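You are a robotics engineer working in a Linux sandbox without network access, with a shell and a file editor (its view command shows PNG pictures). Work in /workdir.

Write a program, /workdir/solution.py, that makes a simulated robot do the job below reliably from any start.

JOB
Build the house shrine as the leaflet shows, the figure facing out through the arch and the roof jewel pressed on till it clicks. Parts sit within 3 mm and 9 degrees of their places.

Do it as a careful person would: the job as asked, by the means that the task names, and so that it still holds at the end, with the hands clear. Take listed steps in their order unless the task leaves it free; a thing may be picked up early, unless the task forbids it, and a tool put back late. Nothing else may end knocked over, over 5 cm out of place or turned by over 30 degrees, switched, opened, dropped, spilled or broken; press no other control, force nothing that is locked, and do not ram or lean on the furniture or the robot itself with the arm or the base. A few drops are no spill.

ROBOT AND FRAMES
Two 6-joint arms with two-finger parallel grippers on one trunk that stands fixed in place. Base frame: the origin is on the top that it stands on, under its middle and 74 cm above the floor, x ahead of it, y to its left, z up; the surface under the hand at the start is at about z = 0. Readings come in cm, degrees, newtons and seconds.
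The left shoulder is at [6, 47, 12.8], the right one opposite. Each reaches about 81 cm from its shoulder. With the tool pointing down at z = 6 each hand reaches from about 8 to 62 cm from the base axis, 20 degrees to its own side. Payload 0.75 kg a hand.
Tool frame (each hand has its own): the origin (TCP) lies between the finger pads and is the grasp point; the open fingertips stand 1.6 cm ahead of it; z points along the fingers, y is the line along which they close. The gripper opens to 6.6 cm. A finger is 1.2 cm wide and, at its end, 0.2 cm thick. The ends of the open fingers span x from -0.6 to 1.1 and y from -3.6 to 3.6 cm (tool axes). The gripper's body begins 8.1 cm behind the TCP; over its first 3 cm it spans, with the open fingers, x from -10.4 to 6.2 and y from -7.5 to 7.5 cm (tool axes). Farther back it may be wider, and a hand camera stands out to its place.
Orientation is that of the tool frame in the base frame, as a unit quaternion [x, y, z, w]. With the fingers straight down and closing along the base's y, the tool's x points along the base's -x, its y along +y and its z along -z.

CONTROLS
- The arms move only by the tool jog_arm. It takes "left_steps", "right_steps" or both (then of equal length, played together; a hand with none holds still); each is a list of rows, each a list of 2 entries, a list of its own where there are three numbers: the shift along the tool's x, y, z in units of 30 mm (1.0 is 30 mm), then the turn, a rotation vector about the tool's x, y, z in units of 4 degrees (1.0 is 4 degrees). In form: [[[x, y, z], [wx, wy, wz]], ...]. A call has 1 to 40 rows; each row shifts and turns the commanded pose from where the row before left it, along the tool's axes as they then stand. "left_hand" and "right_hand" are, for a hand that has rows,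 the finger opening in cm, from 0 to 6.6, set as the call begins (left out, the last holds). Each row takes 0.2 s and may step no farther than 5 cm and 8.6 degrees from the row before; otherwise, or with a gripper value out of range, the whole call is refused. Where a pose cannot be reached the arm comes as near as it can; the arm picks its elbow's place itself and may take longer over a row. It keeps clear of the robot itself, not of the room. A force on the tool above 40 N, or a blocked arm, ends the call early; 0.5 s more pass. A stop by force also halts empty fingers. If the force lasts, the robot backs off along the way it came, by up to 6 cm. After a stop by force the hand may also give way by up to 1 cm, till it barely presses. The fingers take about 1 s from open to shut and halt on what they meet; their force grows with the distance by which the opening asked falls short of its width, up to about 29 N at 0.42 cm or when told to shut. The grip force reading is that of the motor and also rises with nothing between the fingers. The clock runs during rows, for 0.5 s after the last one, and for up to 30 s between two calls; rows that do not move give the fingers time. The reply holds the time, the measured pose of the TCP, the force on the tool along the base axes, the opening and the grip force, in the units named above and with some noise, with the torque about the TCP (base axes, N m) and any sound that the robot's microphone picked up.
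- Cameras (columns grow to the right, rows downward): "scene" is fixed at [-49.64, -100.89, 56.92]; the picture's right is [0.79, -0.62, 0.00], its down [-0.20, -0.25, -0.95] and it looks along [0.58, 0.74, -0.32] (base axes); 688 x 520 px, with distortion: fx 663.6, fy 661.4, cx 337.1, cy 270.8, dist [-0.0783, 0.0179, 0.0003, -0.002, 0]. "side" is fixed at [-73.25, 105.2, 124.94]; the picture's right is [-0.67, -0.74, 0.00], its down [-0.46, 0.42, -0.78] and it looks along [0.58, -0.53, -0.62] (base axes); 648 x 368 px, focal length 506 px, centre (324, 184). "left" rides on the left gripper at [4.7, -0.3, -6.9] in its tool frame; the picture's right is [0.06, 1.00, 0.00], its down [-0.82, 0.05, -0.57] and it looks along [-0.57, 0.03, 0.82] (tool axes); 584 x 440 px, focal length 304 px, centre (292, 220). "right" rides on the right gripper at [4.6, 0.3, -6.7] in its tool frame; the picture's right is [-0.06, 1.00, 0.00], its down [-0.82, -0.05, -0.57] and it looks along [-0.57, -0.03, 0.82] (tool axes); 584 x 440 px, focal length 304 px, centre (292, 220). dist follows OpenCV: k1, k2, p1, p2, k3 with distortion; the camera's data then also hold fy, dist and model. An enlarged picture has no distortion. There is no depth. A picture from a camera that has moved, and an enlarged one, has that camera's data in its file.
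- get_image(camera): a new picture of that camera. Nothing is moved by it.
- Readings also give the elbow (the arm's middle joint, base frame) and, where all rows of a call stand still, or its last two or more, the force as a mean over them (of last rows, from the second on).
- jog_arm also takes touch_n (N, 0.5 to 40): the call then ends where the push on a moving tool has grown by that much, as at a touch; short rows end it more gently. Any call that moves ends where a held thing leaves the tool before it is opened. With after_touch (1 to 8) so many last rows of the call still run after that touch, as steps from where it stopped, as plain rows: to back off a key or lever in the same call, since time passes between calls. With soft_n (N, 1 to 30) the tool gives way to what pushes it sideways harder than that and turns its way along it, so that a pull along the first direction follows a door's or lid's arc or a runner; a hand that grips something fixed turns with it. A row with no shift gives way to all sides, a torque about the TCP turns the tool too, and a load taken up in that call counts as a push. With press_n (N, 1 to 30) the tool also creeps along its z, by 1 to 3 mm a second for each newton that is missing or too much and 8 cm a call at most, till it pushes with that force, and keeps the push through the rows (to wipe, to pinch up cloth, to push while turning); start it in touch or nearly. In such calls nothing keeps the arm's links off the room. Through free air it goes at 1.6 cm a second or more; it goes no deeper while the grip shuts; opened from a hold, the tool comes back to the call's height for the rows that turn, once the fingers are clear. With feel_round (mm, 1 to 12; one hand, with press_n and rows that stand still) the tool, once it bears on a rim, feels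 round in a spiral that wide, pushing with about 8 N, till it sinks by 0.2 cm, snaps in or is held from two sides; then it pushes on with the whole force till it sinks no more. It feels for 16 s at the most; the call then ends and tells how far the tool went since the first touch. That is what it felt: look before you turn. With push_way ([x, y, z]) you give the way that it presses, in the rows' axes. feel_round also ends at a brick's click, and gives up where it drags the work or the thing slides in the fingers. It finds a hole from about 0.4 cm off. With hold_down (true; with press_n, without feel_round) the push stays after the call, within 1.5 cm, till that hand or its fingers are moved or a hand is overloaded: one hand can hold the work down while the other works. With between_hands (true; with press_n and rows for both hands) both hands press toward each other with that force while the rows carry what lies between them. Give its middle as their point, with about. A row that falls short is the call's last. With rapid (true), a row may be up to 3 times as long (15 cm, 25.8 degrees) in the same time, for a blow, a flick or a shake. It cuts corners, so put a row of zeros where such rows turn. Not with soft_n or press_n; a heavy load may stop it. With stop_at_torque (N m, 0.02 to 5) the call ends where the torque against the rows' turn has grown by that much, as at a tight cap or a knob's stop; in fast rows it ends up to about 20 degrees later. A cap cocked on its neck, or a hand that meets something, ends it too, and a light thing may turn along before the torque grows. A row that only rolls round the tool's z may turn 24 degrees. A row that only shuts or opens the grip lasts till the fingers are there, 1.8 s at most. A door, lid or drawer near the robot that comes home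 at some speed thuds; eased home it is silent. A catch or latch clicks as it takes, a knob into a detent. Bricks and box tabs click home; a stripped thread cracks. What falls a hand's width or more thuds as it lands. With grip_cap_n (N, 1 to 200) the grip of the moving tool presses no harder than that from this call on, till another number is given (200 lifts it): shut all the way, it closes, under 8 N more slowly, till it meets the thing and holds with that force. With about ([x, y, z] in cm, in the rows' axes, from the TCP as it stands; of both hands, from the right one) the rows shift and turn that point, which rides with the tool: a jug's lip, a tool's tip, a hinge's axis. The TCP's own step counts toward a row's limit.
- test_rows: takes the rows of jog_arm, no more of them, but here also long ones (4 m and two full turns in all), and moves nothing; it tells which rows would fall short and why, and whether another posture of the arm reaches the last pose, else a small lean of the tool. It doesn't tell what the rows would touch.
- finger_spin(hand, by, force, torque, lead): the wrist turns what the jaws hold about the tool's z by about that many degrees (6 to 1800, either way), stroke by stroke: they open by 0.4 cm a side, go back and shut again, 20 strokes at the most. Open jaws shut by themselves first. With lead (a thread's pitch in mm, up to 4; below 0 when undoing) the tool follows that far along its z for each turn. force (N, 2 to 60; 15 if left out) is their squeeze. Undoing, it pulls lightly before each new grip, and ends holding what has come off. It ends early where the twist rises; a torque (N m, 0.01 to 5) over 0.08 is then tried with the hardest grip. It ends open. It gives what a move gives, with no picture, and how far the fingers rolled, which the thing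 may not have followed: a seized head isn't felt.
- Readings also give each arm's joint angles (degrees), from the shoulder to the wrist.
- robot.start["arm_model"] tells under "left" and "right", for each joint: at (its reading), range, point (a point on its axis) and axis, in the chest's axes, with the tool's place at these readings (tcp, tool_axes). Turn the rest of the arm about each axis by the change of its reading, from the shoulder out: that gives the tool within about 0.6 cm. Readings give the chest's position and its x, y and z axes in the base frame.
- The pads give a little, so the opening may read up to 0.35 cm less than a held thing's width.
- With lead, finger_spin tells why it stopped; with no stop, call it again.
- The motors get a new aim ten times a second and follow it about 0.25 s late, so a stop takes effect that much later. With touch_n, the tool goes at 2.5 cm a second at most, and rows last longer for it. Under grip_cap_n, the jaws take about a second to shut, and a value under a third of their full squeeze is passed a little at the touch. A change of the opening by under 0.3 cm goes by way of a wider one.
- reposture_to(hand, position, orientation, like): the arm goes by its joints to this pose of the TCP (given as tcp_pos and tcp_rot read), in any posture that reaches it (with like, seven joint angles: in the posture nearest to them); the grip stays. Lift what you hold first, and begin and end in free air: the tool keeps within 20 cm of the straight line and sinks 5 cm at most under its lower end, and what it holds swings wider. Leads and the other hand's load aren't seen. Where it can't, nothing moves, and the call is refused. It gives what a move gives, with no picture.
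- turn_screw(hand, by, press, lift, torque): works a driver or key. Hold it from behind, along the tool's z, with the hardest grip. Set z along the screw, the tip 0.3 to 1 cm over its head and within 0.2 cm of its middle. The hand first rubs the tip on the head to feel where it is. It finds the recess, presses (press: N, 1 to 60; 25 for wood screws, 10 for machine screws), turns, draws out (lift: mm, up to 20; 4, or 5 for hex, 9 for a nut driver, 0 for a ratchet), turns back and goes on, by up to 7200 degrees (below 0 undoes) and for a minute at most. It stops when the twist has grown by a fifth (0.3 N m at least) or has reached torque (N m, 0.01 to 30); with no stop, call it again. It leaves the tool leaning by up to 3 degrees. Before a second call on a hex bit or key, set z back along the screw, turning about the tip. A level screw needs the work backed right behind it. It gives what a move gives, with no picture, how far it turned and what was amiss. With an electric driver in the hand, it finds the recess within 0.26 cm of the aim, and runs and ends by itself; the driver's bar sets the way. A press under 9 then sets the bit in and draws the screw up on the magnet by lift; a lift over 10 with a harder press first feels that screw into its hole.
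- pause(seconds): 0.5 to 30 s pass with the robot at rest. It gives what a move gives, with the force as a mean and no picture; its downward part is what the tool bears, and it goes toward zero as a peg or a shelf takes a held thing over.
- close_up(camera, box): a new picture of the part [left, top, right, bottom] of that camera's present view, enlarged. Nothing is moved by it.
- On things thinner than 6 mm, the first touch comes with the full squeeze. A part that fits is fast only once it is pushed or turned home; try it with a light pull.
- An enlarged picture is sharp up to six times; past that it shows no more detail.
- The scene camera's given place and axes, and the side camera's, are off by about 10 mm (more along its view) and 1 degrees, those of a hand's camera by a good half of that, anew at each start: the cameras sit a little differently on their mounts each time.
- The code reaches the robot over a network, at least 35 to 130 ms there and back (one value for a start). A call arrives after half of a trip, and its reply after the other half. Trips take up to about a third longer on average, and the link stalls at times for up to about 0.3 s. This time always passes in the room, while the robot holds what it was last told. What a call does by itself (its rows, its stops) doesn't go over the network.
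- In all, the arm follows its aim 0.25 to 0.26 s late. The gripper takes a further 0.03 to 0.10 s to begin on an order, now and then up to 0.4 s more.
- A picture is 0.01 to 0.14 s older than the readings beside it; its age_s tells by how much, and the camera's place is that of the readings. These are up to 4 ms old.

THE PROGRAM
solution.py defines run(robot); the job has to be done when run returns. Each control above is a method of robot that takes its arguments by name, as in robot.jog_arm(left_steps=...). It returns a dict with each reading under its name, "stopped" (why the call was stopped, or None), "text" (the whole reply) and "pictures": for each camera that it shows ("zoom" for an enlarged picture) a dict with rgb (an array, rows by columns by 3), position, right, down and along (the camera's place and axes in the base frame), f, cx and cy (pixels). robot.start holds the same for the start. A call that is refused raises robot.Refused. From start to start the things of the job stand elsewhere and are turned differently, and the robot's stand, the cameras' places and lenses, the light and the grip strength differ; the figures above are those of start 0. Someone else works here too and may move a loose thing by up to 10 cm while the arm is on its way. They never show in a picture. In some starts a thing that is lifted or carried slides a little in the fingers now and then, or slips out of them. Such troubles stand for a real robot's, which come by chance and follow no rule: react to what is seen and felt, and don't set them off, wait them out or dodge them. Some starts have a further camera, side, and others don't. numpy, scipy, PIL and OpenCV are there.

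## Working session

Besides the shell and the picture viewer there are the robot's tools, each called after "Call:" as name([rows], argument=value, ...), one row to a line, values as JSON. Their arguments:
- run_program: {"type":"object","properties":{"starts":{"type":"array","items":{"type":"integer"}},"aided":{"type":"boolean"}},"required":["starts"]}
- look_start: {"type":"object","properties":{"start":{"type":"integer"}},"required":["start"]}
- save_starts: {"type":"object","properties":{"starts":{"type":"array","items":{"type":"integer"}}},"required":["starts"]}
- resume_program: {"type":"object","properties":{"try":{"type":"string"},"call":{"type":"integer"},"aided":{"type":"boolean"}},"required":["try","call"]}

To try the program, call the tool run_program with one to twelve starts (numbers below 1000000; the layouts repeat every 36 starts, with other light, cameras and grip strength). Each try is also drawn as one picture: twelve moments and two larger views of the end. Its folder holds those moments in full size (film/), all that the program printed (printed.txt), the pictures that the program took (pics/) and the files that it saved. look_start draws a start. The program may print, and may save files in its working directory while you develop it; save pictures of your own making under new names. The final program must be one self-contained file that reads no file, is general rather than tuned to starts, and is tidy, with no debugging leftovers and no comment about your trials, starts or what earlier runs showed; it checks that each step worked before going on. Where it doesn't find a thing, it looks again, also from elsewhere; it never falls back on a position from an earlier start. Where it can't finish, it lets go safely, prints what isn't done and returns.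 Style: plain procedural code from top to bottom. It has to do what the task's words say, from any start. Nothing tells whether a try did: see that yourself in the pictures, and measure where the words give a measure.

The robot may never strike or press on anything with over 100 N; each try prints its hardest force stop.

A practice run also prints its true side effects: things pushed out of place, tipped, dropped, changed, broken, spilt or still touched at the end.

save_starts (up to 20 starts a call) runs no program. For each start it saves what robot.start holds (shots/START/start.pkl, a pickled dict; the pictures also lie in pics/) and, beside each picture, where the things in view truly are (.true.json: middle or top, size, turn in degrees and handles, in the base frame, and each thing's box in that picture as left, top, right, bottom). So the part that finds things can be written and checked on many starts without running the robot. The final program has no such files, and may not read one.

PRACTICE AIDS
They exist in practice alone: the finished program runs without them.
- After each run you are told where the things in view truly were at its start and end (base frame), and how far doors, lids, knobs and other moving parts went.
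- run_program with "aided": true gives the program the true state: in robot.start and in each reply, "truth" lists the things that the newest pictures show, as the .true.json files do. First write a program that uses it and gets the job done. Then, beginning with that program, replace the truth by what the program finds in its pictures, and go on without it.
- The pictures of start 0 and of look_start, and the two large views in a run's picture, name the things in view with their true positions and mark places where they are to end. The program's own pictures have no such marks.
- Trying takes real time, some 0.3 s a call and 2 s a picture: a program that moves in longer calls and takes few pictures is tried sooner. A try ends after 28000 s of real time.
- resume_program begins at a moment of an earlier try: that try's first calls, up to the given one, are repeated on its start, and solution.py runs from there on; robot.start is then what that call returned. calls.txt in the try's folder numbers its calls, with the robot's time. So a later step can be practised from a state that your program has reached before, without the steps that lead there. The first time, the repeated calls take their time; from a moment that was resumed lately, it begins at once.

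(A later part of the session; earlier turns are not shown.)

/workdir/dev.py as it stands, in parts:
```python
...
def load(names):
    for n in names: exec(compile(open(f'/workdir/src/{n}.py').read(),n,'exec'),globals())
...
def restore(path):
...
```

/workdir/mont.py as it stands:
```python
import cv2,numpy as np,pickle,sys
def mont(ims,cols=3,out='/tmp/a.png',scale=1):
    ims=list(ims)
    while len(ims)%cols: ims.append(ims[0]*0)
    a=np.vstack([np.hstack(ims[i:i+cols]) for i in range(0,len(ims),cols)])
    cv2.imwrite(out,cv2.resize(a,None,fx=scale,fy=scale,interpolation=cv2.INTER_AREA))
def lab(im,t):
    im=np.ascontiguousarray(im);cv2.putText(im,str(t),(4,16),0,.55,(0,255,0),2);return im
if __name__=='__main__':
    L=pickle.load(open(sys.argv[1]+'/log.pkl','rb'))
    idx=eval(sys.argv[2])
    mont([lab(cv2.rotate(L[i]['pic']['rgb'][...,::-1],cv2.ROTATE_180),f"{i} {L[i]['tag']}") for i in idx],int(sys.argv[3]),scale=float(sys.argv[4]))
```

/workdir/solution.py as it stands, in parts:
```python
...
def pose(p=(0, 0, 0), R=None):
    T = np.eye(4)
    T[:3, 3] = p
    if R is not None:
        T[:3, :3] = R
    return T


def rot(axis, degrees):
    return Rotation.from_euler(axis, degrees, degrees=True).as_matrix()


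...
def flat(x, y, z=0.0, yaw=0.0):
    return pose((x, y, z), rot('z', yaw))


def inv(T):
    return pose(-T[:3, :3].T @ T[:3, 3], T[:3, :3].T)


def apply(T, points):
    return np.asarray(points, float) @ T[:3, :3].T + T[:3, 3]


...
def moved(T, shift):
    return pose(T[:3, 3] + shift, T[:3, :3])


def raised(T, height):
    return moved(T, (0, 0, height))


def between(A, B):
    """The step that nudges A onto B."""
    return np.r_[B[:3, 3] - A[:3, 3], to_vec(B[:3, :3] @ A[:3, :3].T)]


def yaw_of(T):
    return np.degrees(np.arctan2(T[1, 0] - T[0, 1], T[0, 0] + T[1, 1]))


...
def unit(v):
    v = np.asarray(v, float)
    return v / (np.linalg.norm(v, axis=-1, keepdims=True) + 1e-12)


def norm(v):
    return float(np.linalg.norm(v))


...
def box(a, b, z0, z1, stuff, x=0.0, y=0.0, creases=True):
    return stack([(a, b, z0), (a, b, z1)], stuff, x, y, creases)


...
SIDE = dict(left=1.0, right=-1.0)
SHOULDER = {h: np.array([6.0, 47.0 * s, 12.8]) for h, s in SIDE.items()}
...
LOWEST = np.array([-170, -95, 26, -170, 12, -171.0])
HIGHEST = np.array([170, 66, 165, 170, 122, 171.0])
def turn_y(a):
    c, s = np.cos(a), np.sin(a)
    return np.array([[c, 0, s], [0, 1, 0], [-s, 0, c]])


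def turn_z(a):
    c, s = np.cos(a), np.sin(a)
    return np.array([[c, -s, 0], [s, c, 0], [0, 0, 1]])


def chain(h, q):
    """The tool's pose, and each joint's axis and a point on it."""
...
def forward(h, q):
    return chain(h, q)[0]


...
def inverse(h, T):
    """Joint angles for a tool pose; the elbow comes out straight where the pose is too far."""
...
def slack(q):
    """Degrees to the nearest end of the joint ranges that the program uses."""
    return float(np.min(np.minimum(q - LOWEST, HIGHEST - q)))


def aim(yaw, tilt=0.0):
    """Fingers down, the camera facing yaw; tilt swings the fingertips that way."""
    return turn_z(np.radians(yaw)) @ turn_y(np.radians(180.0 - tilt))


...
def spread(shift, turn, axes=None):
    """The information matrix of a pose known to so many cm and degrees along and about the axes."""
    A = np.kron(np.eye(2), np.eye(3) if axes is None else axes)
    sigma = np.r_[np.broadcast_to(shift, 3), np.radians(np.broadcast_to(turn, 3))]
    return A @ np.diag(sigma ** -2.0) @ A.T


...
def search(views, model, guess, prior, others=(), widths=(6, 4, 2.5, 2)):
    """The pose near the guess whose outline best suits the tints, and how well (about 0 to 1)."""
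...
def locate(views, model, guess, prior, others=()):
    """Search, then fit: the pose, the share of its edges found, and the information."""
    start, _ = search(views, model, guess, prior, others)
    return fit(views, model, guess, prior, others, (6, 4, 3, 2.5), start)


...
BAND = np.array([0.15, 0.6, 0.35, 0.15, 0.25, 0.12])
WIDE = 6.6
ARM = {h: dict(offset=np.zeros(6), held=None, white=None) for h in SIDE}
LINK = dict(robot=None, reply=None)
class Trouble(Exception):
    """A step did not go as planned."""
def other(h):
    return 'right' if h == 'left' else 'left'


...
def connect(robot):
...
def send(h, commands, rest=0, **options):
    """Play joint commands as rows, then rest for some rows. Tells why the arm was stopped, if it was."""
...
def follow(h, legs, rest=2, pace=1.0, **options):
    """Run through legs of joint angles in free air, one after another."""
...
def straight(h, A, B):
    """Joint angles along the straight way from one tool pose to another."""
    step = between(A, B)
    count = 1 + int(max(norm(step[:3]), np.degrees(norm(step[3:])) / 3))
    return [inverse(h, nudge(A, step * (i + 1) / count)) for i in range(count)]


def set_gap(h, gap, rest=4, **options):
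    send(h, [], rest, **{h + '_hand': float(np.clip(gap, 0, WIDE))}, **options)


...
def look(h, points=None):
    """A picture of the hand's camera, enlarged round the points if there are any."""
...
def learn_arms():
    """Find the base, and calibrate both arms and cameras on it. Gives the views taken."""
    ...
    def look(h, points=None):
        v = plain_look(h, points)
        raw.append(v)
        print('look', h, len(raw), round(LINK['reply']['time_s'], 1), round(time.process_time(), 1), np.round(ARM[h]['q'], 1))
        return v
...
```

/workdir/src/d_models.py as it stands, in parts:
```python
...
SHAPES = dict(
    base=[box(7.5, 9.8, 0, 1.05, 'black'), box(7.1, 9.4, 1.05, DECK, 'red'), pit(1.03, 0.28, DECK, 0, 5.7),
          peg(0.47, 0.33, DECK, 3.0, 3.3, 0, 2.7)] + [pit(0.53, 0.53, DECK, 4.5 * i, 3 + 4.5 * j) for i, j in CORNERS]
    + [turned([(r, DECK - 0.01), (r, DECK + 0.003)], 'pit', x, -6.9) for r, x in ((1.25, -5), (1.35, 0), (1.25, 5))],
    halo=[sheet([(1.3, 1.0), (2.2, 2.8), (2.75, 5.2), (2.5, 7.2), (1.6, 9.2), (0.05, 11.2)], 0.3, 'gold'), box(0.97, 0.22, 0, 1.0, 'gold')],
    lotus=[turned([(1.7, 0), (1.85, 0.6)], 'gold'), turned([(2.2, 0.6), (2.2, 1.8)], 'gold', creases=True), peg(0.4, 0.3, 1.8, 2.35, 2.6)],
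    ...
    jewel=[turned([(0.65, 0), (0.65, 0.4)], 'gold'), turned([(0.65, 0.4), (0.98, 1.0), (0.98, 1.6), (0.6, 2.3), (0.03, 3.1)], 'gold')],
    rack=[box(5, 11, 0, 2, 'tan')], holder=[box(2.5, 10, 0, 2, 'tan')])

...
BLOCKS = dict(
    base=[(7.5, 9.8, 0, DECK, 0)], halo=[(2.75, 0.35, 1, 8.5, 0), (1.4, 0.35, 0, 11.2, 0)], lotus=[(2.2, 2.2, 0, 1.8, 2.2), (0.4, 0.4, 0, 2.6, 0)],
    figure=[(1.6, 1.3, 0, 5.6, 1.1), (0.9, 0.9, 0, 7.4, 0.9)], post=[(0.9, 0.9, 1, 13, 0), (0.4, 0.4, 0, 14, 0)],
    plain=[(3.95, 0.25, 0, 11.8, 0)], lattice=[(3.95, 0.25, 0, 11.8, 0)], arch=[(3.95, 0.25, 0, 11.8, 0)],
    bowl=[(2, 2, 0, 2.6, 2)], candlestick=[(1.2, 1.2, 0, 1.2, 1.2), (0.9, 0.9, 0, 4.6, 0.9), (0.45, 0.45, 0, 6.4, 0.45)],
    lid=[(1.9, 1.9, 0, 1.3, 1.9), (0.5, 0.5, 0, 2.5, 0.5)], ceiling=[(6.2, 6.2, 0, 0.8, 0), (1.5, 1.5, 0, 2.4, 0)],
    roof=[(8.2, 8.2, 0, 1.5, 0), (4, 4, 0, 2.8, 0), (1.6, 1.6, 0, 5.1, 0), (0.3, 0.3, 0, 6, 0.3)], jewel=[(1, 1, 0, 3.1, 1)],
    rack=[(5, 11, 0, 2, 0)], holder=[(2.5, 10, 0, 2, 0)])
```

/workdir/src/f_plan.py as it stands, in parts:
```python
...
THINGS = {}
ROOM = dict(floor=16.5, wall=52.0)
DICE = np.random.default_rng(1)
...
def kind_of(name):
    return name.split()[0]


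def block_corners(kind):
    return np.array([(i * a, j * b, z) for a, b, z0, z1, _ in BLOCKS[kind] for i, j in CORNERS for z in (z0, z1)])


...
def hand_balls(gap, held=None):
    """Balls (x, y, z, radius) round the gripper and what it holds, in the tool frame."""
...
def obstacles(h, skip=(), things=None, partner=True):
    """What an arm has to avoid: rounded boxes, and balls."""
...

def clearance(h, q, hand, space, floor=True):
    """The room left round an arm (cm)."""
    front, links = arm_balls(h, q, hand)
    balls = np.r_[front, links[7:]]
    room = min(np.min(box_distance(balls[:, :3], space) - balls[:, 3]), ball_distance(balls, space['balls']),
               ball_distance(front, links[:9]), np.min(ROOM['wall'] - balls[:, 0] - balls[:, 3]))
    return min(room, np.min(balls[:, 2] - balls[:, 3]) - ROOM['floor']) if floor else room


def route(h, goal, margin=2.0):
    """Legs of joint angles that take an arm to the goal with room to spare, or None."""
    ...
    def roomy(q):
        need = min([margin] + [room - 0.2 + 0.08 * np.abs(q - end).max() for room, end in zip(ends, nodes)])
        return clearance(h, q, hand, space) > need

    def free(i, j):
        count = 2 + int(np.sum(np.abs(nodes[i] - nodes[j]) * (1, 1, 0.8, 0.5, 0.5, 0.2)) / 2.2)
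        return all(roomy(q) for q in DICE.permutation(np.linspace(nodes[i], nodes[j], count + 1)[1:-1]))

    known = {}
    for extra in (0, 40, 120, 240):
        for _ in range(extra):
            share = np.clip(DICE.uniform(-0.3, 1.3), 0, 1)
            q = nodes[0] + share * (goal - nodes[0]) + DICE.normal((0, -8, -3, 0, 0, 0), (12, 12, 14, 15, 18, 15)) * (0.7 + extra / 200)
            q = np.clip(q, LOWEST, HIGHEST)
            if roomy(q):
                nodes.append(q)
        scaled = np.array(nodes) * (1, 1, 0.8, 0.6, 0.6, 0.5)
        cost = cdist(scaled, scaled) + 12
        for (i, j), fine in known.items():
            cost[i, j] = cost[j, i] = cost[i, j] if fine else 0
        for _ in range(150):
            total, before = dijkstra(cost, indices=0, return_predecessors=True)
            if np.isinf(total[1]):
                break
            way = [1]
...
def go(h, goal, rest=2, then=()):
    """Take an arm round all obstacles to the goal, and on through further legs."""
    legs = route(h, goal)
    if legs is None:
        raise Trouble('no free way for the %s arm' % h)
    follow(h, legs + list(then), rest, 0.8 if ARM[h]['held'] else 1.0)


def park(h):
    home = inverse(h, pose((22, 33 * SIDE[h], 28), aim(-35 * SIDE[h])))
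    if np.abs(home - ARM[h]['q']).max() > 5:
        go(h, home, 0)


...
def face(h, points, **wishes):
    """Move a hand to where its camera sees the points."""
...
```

View /tmp/a.png

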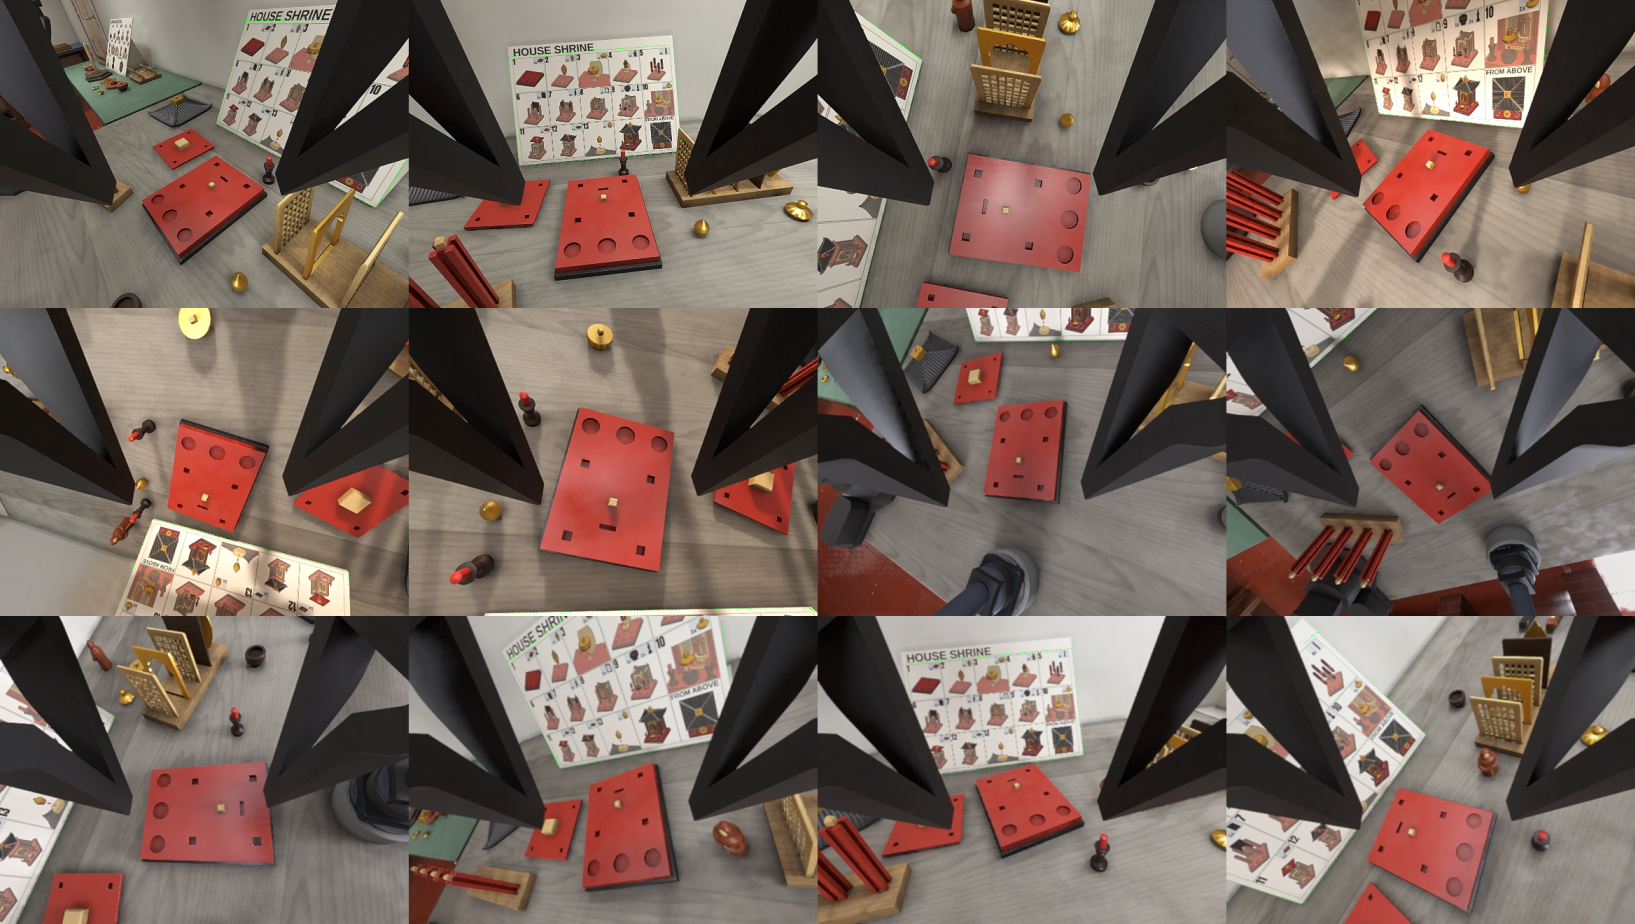

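```bash
cd /workdir
python3 - <<'EOF'
s=open('src/d_models.py').read()
s=s.replace("holder=[box(2.5, 10, 0, 2, 'tan')])","holder=[box(2.5, 10, 0, 2, 'tan')], leaflet=[box(0.05, 21.07, 0, 30.1, 'paper')])")
s=s.replace("holder=[(2.5, 10, 0, 2, 0)])","holder=[(2.5, 10, 0, 2, 0)], leaflet=[(0.3, 21.2, 0, 30.2, 0)])")
open('src/d_models.py','w').write(s)
s=open('src/f_plan.py').read()
old=s[s.index("        for _ in range(extra):"):s.index("        scaled = np.array(nodes)")]
new='''        for n in range(extra):
            if n % 3:
                share = np.clip(DICE.uniform(-0.3, 1.3), 0, 1)
                q = nodes[0] + share * (goal - nodes[0]) + DICE.normal((0, -8, -3, 0, 0, 0), (12, 12, 14, 15, 18, 15)) * (0.7 + extra / 200)
            else:
                q = inverse(h, moved(forward(h, nodes[n % 2]), DICE.normal((0, 0, 1), 0.55) * DICE.uniform(2, 14)))
            q = np.clip(q, LOWEST, HIGHEST)
            if roomy(q):
                nodes.append(q)
'''
s=s.replace(old,new)
open('src/f_plan.py','w').write(s)
EOF
cat > src/h_grip.py <<'EOF'


# ---------------------------------------------------------------- fine moves and grips

PINCH = np.array([0.27, 0.0, 1.2])
SWING = np.array([0.8, 0.0, 1.2, 0.8, 1.0, 0.8])
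ROUND = range(0, 360, 15)
QUARTERS = (0, 90, 180, 270)
# Height of the pinch, width there, opening beforehand, grip directions, turns that make no difference, lift.
GRIPS = dict(
    base=(2.85, 0.94, 2.6, QUARTERS, (0,), 0.0), halo=(8.8, 0.6, 2.2, (0, 180), (0, 180), 3.0),
    lotus=(1.3, 4.4, 6.2, range(0, 90, 15), QUARTERS, 2.5), figure=(4.3, 3.0, 5.0, QUARTERS, (0,), 2.5),
    post=(11.6, 1.8, 3.6, (0,), QUARTERS, 3.0), plain=(10.7, 0.5, 2.2, (0,), (0, 180), 3.5),
    lattice=(10.7, 0.5, 2.2, (0,), (0, 180), 3.5), arch=(10.7, 0.5, 2.2, (0,), (0, 180), 3.5),
    bowl=(2.0, 4.0, 6.0, (0,), ROUND, 2.5), candlestick=(5.3, 0.85, 3.0, (0,), ROUND, 2.5), lid=(2.0, 0.9, 3.0, (0,), ROUND, 2.5),
    ceiling=(1.5, 3.0, 5.0, (0,), QUARTERS, 2.5), roof=(4.3, 3.2, 5.2, (0,), QUARTERS, 2.5), jewel=(1.3, 2.0, 4.0, (0,), ROUND, 2.5))


def grip_pose(kind, yaw, tilt):
    """The tool's pose in the frame of the part that it pinches."""
    R = aim(yaw, tilt)
    return pose((0, 0, GRIPS[kind][0]) - R @ PINCH, R)


def effort(h, T, lift, hand, space):
    """How awkward a tool pose and the way straight up from it are; infinite where they are not possible."""
    low, high = inverse(h, T), inverse(h, raised(T, lift))
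    if min(slack(low), slack(high)) < 1 or max(abs(low[3]), abs(high[3])) > 110:
        return np.inf
    room = min(clearance(h, q, hand, space, 0.15) for q in (low, (low + high) / 2, high))
    if room < 0.15:
        return np.inf
    return (0.5 / min(room, 2.0) + (max(60 - high[2], 0) / 22) ** 2 + (max(35 - low[4], 0) / 15) ** 2 + (low[3] / 90) ** 2
            + (max(abs(low[5]) - 150, 0) / 20) ** 2)


def point_rates(h, q, point):
    """The shift (cm) of a point of the tool, and the tool's turn (degrees), for one degree of each joint."""
    T, axes, points = chain(h, q)
    return np.vstack([np.radians(np.cross(axes, apply(T, point) - points).T), axes.T])


def correction(h, goal, point):
    """The joint step that brings a point of the tool to where the goal pose has it, sparing the stiff shoulder."""
    arm = ARM[h]
    miss = np.r_[apply(goal, point) - apply(arm['tool'], point), np.degrees(between(arm['tool'], goal)[3:])]
    weights = np.array([50, 50, 15, 0.7, 0.7, 2.0])
    J = point_rates(h, arm['q'], point) * weights[:, None]
    return np.linalg.solve(J.T @ J + np.diag([0.1, 30, 0.1, 0.3, 0.1, 0.1]), J.T @ (miss * weights)), miss


def descent(h, goal, bias, rise=2.5):
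    """Commands that lift the tool and bring it down on the goal with each joint's slack taken up the same way."""
    low, high = inverse(h, goal), inverse(h, raised(goal, rise))
    preload = np.where(high >= low, 1, -1) * np.maximum(SWING - np.abs(high - low), 0)
    return [inverse(h, raised(goal, rise * up)) + preload * out + bias for up, out in ((0.4, 0.8), (1, 1), (0.6, 0.6), (0.24, 0), (0, 0))]


def settle(h, goal, point, tolerance, bias=None, tries=6):
    """Come down on a tool pose again and again till a point of the tool is within tolerance. Gives the command's bias."""
    if bias is None:
        bias = BAND * (1, 0, 1, 1, 1, 1) * np.where(inverse(h, raised(goal, 2.5)) >= inverse(h, goal), -1, 1)
    for attempt in range(tries):
        if send(h, descent(h, goal, bias), 2):
            raise Trouble('the %s hand met something' % h)
        step, miss = correction(h, goal, point)
        print('   settle', attempt, np.round(miss, 2), np.round(ARM[h]['q'] - ARM[h]['command'], 2))  #DEV
        if norm(miss[:2]) < tolerance * (1 + 0.15 * attempt) and abs(miss[2]) < 0.1 + 2 * tolerance:
            break
        bias = bias + step * (1.0 if attempt < 2 else 0.6)
    return bias


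def slide(h, shift, step=0.4, rest=2, **options):
    """Shift the tool in a straight line from where it is, keeping the command's lead."""
    arm = ARM[h]
    lead, count = arm['command'] - arm['q'], 1 + int(norm(shift) / step)
    return send(h, [inverse(h, moved(arm['tool'], np.multiply(shift, (i + 1) / count))) + lead for i in range(count)], rest, **options)
EOF
python3 - <<'EOF'
s=open('/workdir/src/f_plan.py').read()
s=s.replace("def clearance(h, q, hand, space, floor=True):","def clearance(h, q, hand, space, floor=None):")
s=s.replace("""    return min(room, np.min(balls[:, 2] - balls[:, 3]) - ROOM['floor']) if floor else room
""","""    height = balls[:, 2] - balls[:, 3]
    if floor is None:
        return min(room, height.min() - ROOM['floor'])
    return min(room, height[balls[:, 3] > 1].min()) if height[balls[:, 3] > 0].min() > floor else -1.0
""")
open('/workdir/src/f_plan.py','w').write(s)
EOF
cat > exp/e7.py <<'EOF'


def slim(v):
    return {k: (x if k not in ('layers', 'hand') else None) for k, x in v.items()} | dict(gap=v.get('gap', ARM[v['arm']]['gap']))


NAMES = {'shrine base': 'base', 'lotus seat': 'lotus', 'robed figure': 'figure', 'leaf halo': 'halo', 'lattice panel': 'lattice', 'arch panel': 'arch',
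         'plain panel': 'plain', 'grooved post': 'post', 'ceiling board': 'ceiling', 'shrine roof': 'roof', 'candlestick': 'candlestick'}
EXTRA = {3: dict(bowl=(16.5, -6.5), jewel=(30, -13), lid=(32, -31), leaflet=(55, 2.4, 0)),
         13: dict(bowl=(10, -26), jewel=(44.5, -16), lid=(24, -40), leaflet=(55, 6.4, 1)),
         15: dict(bowl=(19.7, -26), jewel=(44, 6.5), lid=(46.5, -16), leaflet=(48.3, 10.3, -1)),
         35: dict(bowl=(51.5, -28.5), jewel=(12.5, -14), lid=(24, -28), leaflet=(55.3, 2.8, -2))}
TODO = {3: ['jewel', 'lid', 'bowl', 'halo', 'arch'], 13: ['lotus', 'roof', 'candlestick 2', 'post', 'lattice'],
        15: ['bowl', 'candlestick', 'ceiling', 'halo', 'plain'], 35: ['figure', 'lotus', 'lid', 'jewel', 'post 3']}


def fill_things(s):
    import json, glob
    seen = []
    for f in sorted(glob.glob(f'/workdir/shots/{s % 36}/pics/*.true.json')):
        for t in json.load(open(f))['things']:
            if t['name'] in NAMES and not any(u['name'] == t['name'] and u['centre'] == t['centre'] for u in seen):
                seen.append(t)
    P = lambda t: flat(t['centre'][0], t['centre'][1], t['centre'][2] - t['size'][2] / 2, t['yaw'])
    b = [P(t) for t in seen if t['name'] == 'shrine base'][0]
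    D = THINGS['base'] @ inv(flat(b[0, 3], b[1, 3], 0, yaw_of(b)))
    for t in seen:
        k = NAMES[t['name']]
        if k != 'base':
            n = sum(kind_of(x) == k for x in THINGS)
            THINGS[k + (' %d' % (n + 1) if n else '')] = D @ P(t)
    for k, ks, dy in (('rack', ('halo', 'plain', 'arch', 'lattice'), 0), ('holder', ('post',), 90)):
        Ts = [T for n, T in THINGS.items() if kind_of(n) in ks]
        THINGS[k] = flat(*np.mean([T[:2, 3] for T in Ts], 0), 0, yaw_of(Ts[0]) + dy)
    for k, p in EXTRA[s].items():
        THINGS[k] = flat(p[0], p[1], 0, p[2]) @ pose(R=rot('y', 29)) if k == 'leaflet' else flat(*p)
    ROOM.update(floor=0.0, wall=THINGS['leaflet'][0, 3] + 17)


def best_grip(name):
    kind, found = kind_of(name), []
    for h in SIDE:
        space, hand = obstacles(h, [name] + (['rack', 'holder'] if GRIPS[kind][5] > 2.6 else []), partner=False), hand_balls(GRIPS[kind][2])
        for yaw in GRIPS[kind][3]:
            for s in GRIPS[kind][4]:
                for tilt in (0, 15, 30, 40):
                    T = THINGS[name] @ flat(0, 0, 0, s) @ grip_pose(kind, yaw, tilt)
                    found.append((effort(h, T, 6, hand, space) + tilt / 40, len(found), h, T, tilt))
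    return min(found)


def run(robot):
    import pickle, time, traceback, os, re
    s = int(re.search(r'start(\d+)', os.getcwd()).group(1))
    connect(robot)
    views, close = learn_arms(), []
    fill_things(s)

    def snap(h, points, tag, name):
        v = look(h, points)
        v.update(tag=tag, name=name, T0=THINGS.get(name), held=ARM[other(h)]['held'], own=ARM[h]['held'], pgap=ARM[other(h)]['gap'])
        close.append(slim(v))
        return v

    def save():
        pickle.dump(dict(views=[slim(v) for v in views], close=close, ARM=ARM, SHOULDER=SHOULDER, THINGS=THINGS), open('log.pkl', 'wb'))

    for name in TODO[s]:
        kind = kind_of(name)
        try:
            cost, _, h, T, tilt = best_grip(name)
            print(name, h, round(cost, 2), tilt, LINK['reply']['time_s'])
            park(other(h))
            set_gap(h, WIDE, 1)
            points = apply(THINGS[name], block_corners(kind) * (1.15, 1.15, 1.05))
            size = norm(np.ptp(points, axis=0))
            eyes, vs = [], []
            for rise in ((60, 88), (35, 55), (30, 50), (5, 28), (5, 28)):
                try:
                    face(h, points, far=(10 + 0.6 * size, 16 + size), rise=rise, skip=[name, 'rack', 'holder'], unlike=eyes)
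                except Trouble as e:
                    print(e)
                    continue
                vs.append(snap(h, points, 'free', name))
                eyes.append(vs[-1]['T'][:3, 3])
            if kind in ('bowl', 'lid', 'jewel', 'candlestick', 'lotus'):
                F, share, _ = locate(vs[:3], SHAPES[kind], THINGS[name], spread((.6, .6, .05), .1))
                print('  refit', np.round(F[:3, 3] - THINGS[name][:3, 3], 2), round(share, 2))
                THINGS[name] = moved(THINGS[name], (F[:3, 3] - THINGS[name][:3, 3]) * (1, 1, 0))
                cost, _, h, T, tilt = best_grip(name)
            if np.isinf(cost):
                continue
            height, width, opening, _, _, lift = GRIPS[kind]
            set_gap(h, opening, 3)
            over = raised(T, BLOCKS[kind][-1][3] - height + 2.5)
            go(h, inverse(h, over))
            snap(h, points, 'hover', name)
            bias = settle(h, raised(T, 0.8), PINCH, 0.06)
            slide(h, (0, 0, T[2, 3] - ARM[h]['tool'][2, 3]))
            print('  at grip', np.round(between(ARM[h]['tool'], T) * (1, 1, 1, 57, 57, 57), 2))
            set_gap(h, 0, 5)
            r = LINK['reply']
            print('  gap', r[h + '_finger_gap'], r[h + '_gripper_force'], 'moved', np.round(between(ARM[h]['tool'], T) * (1, 1, 1, 57, 57, 57), 2))
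            T = ARM[h]['tool']
            was = THINGS.pop(name)
            ARM[h]['held'] = (name, inv(T) @ was)
            snap(h, points, 'gripped', name)
            follow(h, [straight(h, T, raised(T, lift + 1))], 2, 0.4)
            snap(h, apply(ARM[h]['tool'] @ ARM[h]['held'][1], block_corners(kind) * 1.15), 'lifted', name)
            print('  lifted gap', LINK['reply'][h + '_finger_gap'], LINK['reply']['text'][-150:] if 'hear' in LINK['reply']['text'] else '')
            g = other(h)
            show = pose((30, 3 * SIDE[h] + SIDE[h] * height, 26), aim(-80 * SIDE[h], 65))
            go(h, inverse(h, show))
            P = ARM[h]['tool'] @ ARM[h]['held'][1]
            pts = apply(P, block_corners(kind) * (1.3, 1.3, 1.1))
            snap(h, pts, 'shown', name)
            low = pts if height < 6 else apply(P, block_corners(kind) * (1.3, 1.3, 0.25))
            hand, space, eyes = hand_balls(ARM[g]['gap']), obstacles(g), []
            for lo, hi in ((50, 88), (20, 50), (-5, 20), (-5, 20)):
                found = []
                for _ in range(6000):
                    back = P[:3, :3] @ turn_z(DICE.uniform(-np.pi, np.pi)) @ turn_y(np.radians(DICE.uniform(lo, hi)))
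                    R = back @ turn_y(-np.pi / 2) @ turn_z(DICE.uniform(-np.pi, np.pi)) @ turn_z(np.pi / 2) @ turn_y(DICE.uniform(0.1, 0.4)) @ turn_z(-np.pi / 2)
                    eye = low.mean(0) + back[:, 0] * DICE.uniform(13 + 0.5 * size, 20 + 0.6 * size)
                    q = inverse(g, pose(eye, R) @ inv(ARM[g]['mount']))
                    if slack(q) > 2 and abs(q[3]) < 110 and clearance(g, q, hand, space) > 2.5:
                        found.append((np.abs(q - ARM[g]['q']).max() / 100 + 2 * max([0] + [(unit(eye - P[:3, 3]) @ unit(e - P[:3, 3])) ** 2 for e in eyes]), len(found), q))
                        if len(found) > 25:
                            break
                for _, _, q in sorted(found)[:3]:
                    legs = route(g, q)
                    if legs:
                        follow(g, legs, 3)
                        eyes.append(snap(g, low, 'under', name)['T'][:3, 3])
                        if lo < 0:
                            snap(g, None, 'wide', name)
                        break
            park(g)
            go(h, inverse(h, raised(T, lift + 1.5)))
            snap(h, apply(ARM[h]['tool'] @ ARM[h]['held'][1], block_corners(kind) * 1.15), 'back', name)
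            drop = 0.6 if lift < 2.6 else lift - 1.2
            settle(h, raised(T, drop), ARM[h]['held'][1][:3, 3], 0.04)
            slide(h, (0, 0, T[2, 3] - ARM[h]['tool'][2, 3] - 0.05))
            print('  put back', np.round(between(ARM[h]['tool'], T) * (1, 1, 1, 57, 57, 57), 2), LINK['reply'][h + '_ft_force'])
            set_gap(h, opening, 4)
            ARM[h]['held'] = None
            THINGS[name] = was
            follow(h, [straight(h, ARM[h]['tool'], raised(over, 1))], 2, 0.4)
            snap(h, points, 'left', name)
        except Exception:
            traceback.print_exc()
            if any(a['held'] for a in ARM.values()):
                break
        save()
    save()
EOF
cat src/*.py exp/e7.py > solution.py; cat > t.py <<'EOF'
from dev import *
exec(open('exp/e7.py').read())
import time
for s in (3,13,15,35):
    L=restore(f'runs/014_start{s}');fill_things(s)
    for n in TODO[s]:
        t=time.time();c,_,h,T,tilt=best_grip(n);height=GRIPS[kind_of(n)][0]
        print(s,n,h,round(c,2),tilt,inverse(h,T),round(time.time()-t,2),slack(inverse(h,pose((30, 3 * SIDE[h] + SIDE[h] * height, 26), aim(-80 * SIDE[h], 65)))).__round__(1))
EOF
python3 t.py
```

```text
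3 jewel right 0.29 0 [ 55.11  21.05 101.48   0.    57.47 -79.89] 0.65 17.2
3 lid right 0.65 15 [ 26.04  -3.42 136.59  14.54  35.17 -45.01] 0.62 17.8
3 bowl right 0.25 0 [ 75.09  20.73 100.43  -0.    58.84  75.09] 1.1 17.8
3 halo right 0.31 0 [ 24.16   8.72 101.82  -0.    69.46  21.8 ] 0.1 26.3
3 arch right 0.25 0 [39.97 20.16 82.13 -0.   77.71 37.62] 0.05 29.2
13 lotus left 0.25 0 [  80.08   40.99   66.36    0.     72.65 -148.72] 0.7 17.2
13 roof left 0.25 0 [  7.27  13.65 106.26  -0.    60.09  29.47] 0.08 20.3
13 candlestick 2 right 0.25 0 [52.61 18.67 96.65 -0.   64.68 16.4 ] 0.6 21.4
13 post left 0.25 0 [ 42.61 -24.33 131.19   0.    73.14 -72.19] 0.11 30.7
13 lattice right 0.25 0 [  39.52    2.43  107.12    0.     70.45 -144.68] 0.05 29.2
15 bowl right 0.25 0 [ 57.29  -5.39 137.19   0.    48.2  -17.71] 0.57 17.6
15 candlestick right 0.25 0 [  69.79   14.41  103.08    0.     62.51 -112.  ] 0.85 21.2
15 ceiling left 0.25 0 [ 35.82  15.8  109.44   0.    54.76 -39.39] 0.11 17.2
15 halo right 0.3 0 [ 36.53  -4.71 118.63  -0.    66.09  51.75] 0.14 25.9
15 plain right 0.25 0 [ 41.19   0.82 109.02  -0.    70.16  56.4 ] 0.09 28.9
35 figure right 0.89 15 [ 52.33  22.07  94.64 -16.72  64.07  96.69] 0.09 20.1
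35 lotus left 0.25 0 [ 73.05  15.67 110.16   0.    54.17 -48.86] 0.48 17.0
35 lid right 0.25 0 [ 46.84  -3.63 135.14   0.    48.49 -13.16] 0.39 17.7
35 jewel right 0.25 0 [ 78.44   8.95 120.28  -0.    50.77  78.44] 0.77 17.0
35 post 3 left 0.25 0 [ 44.7   -9.3  117.87   0.    71.44 -45.2 ] 0.11 30.5
```

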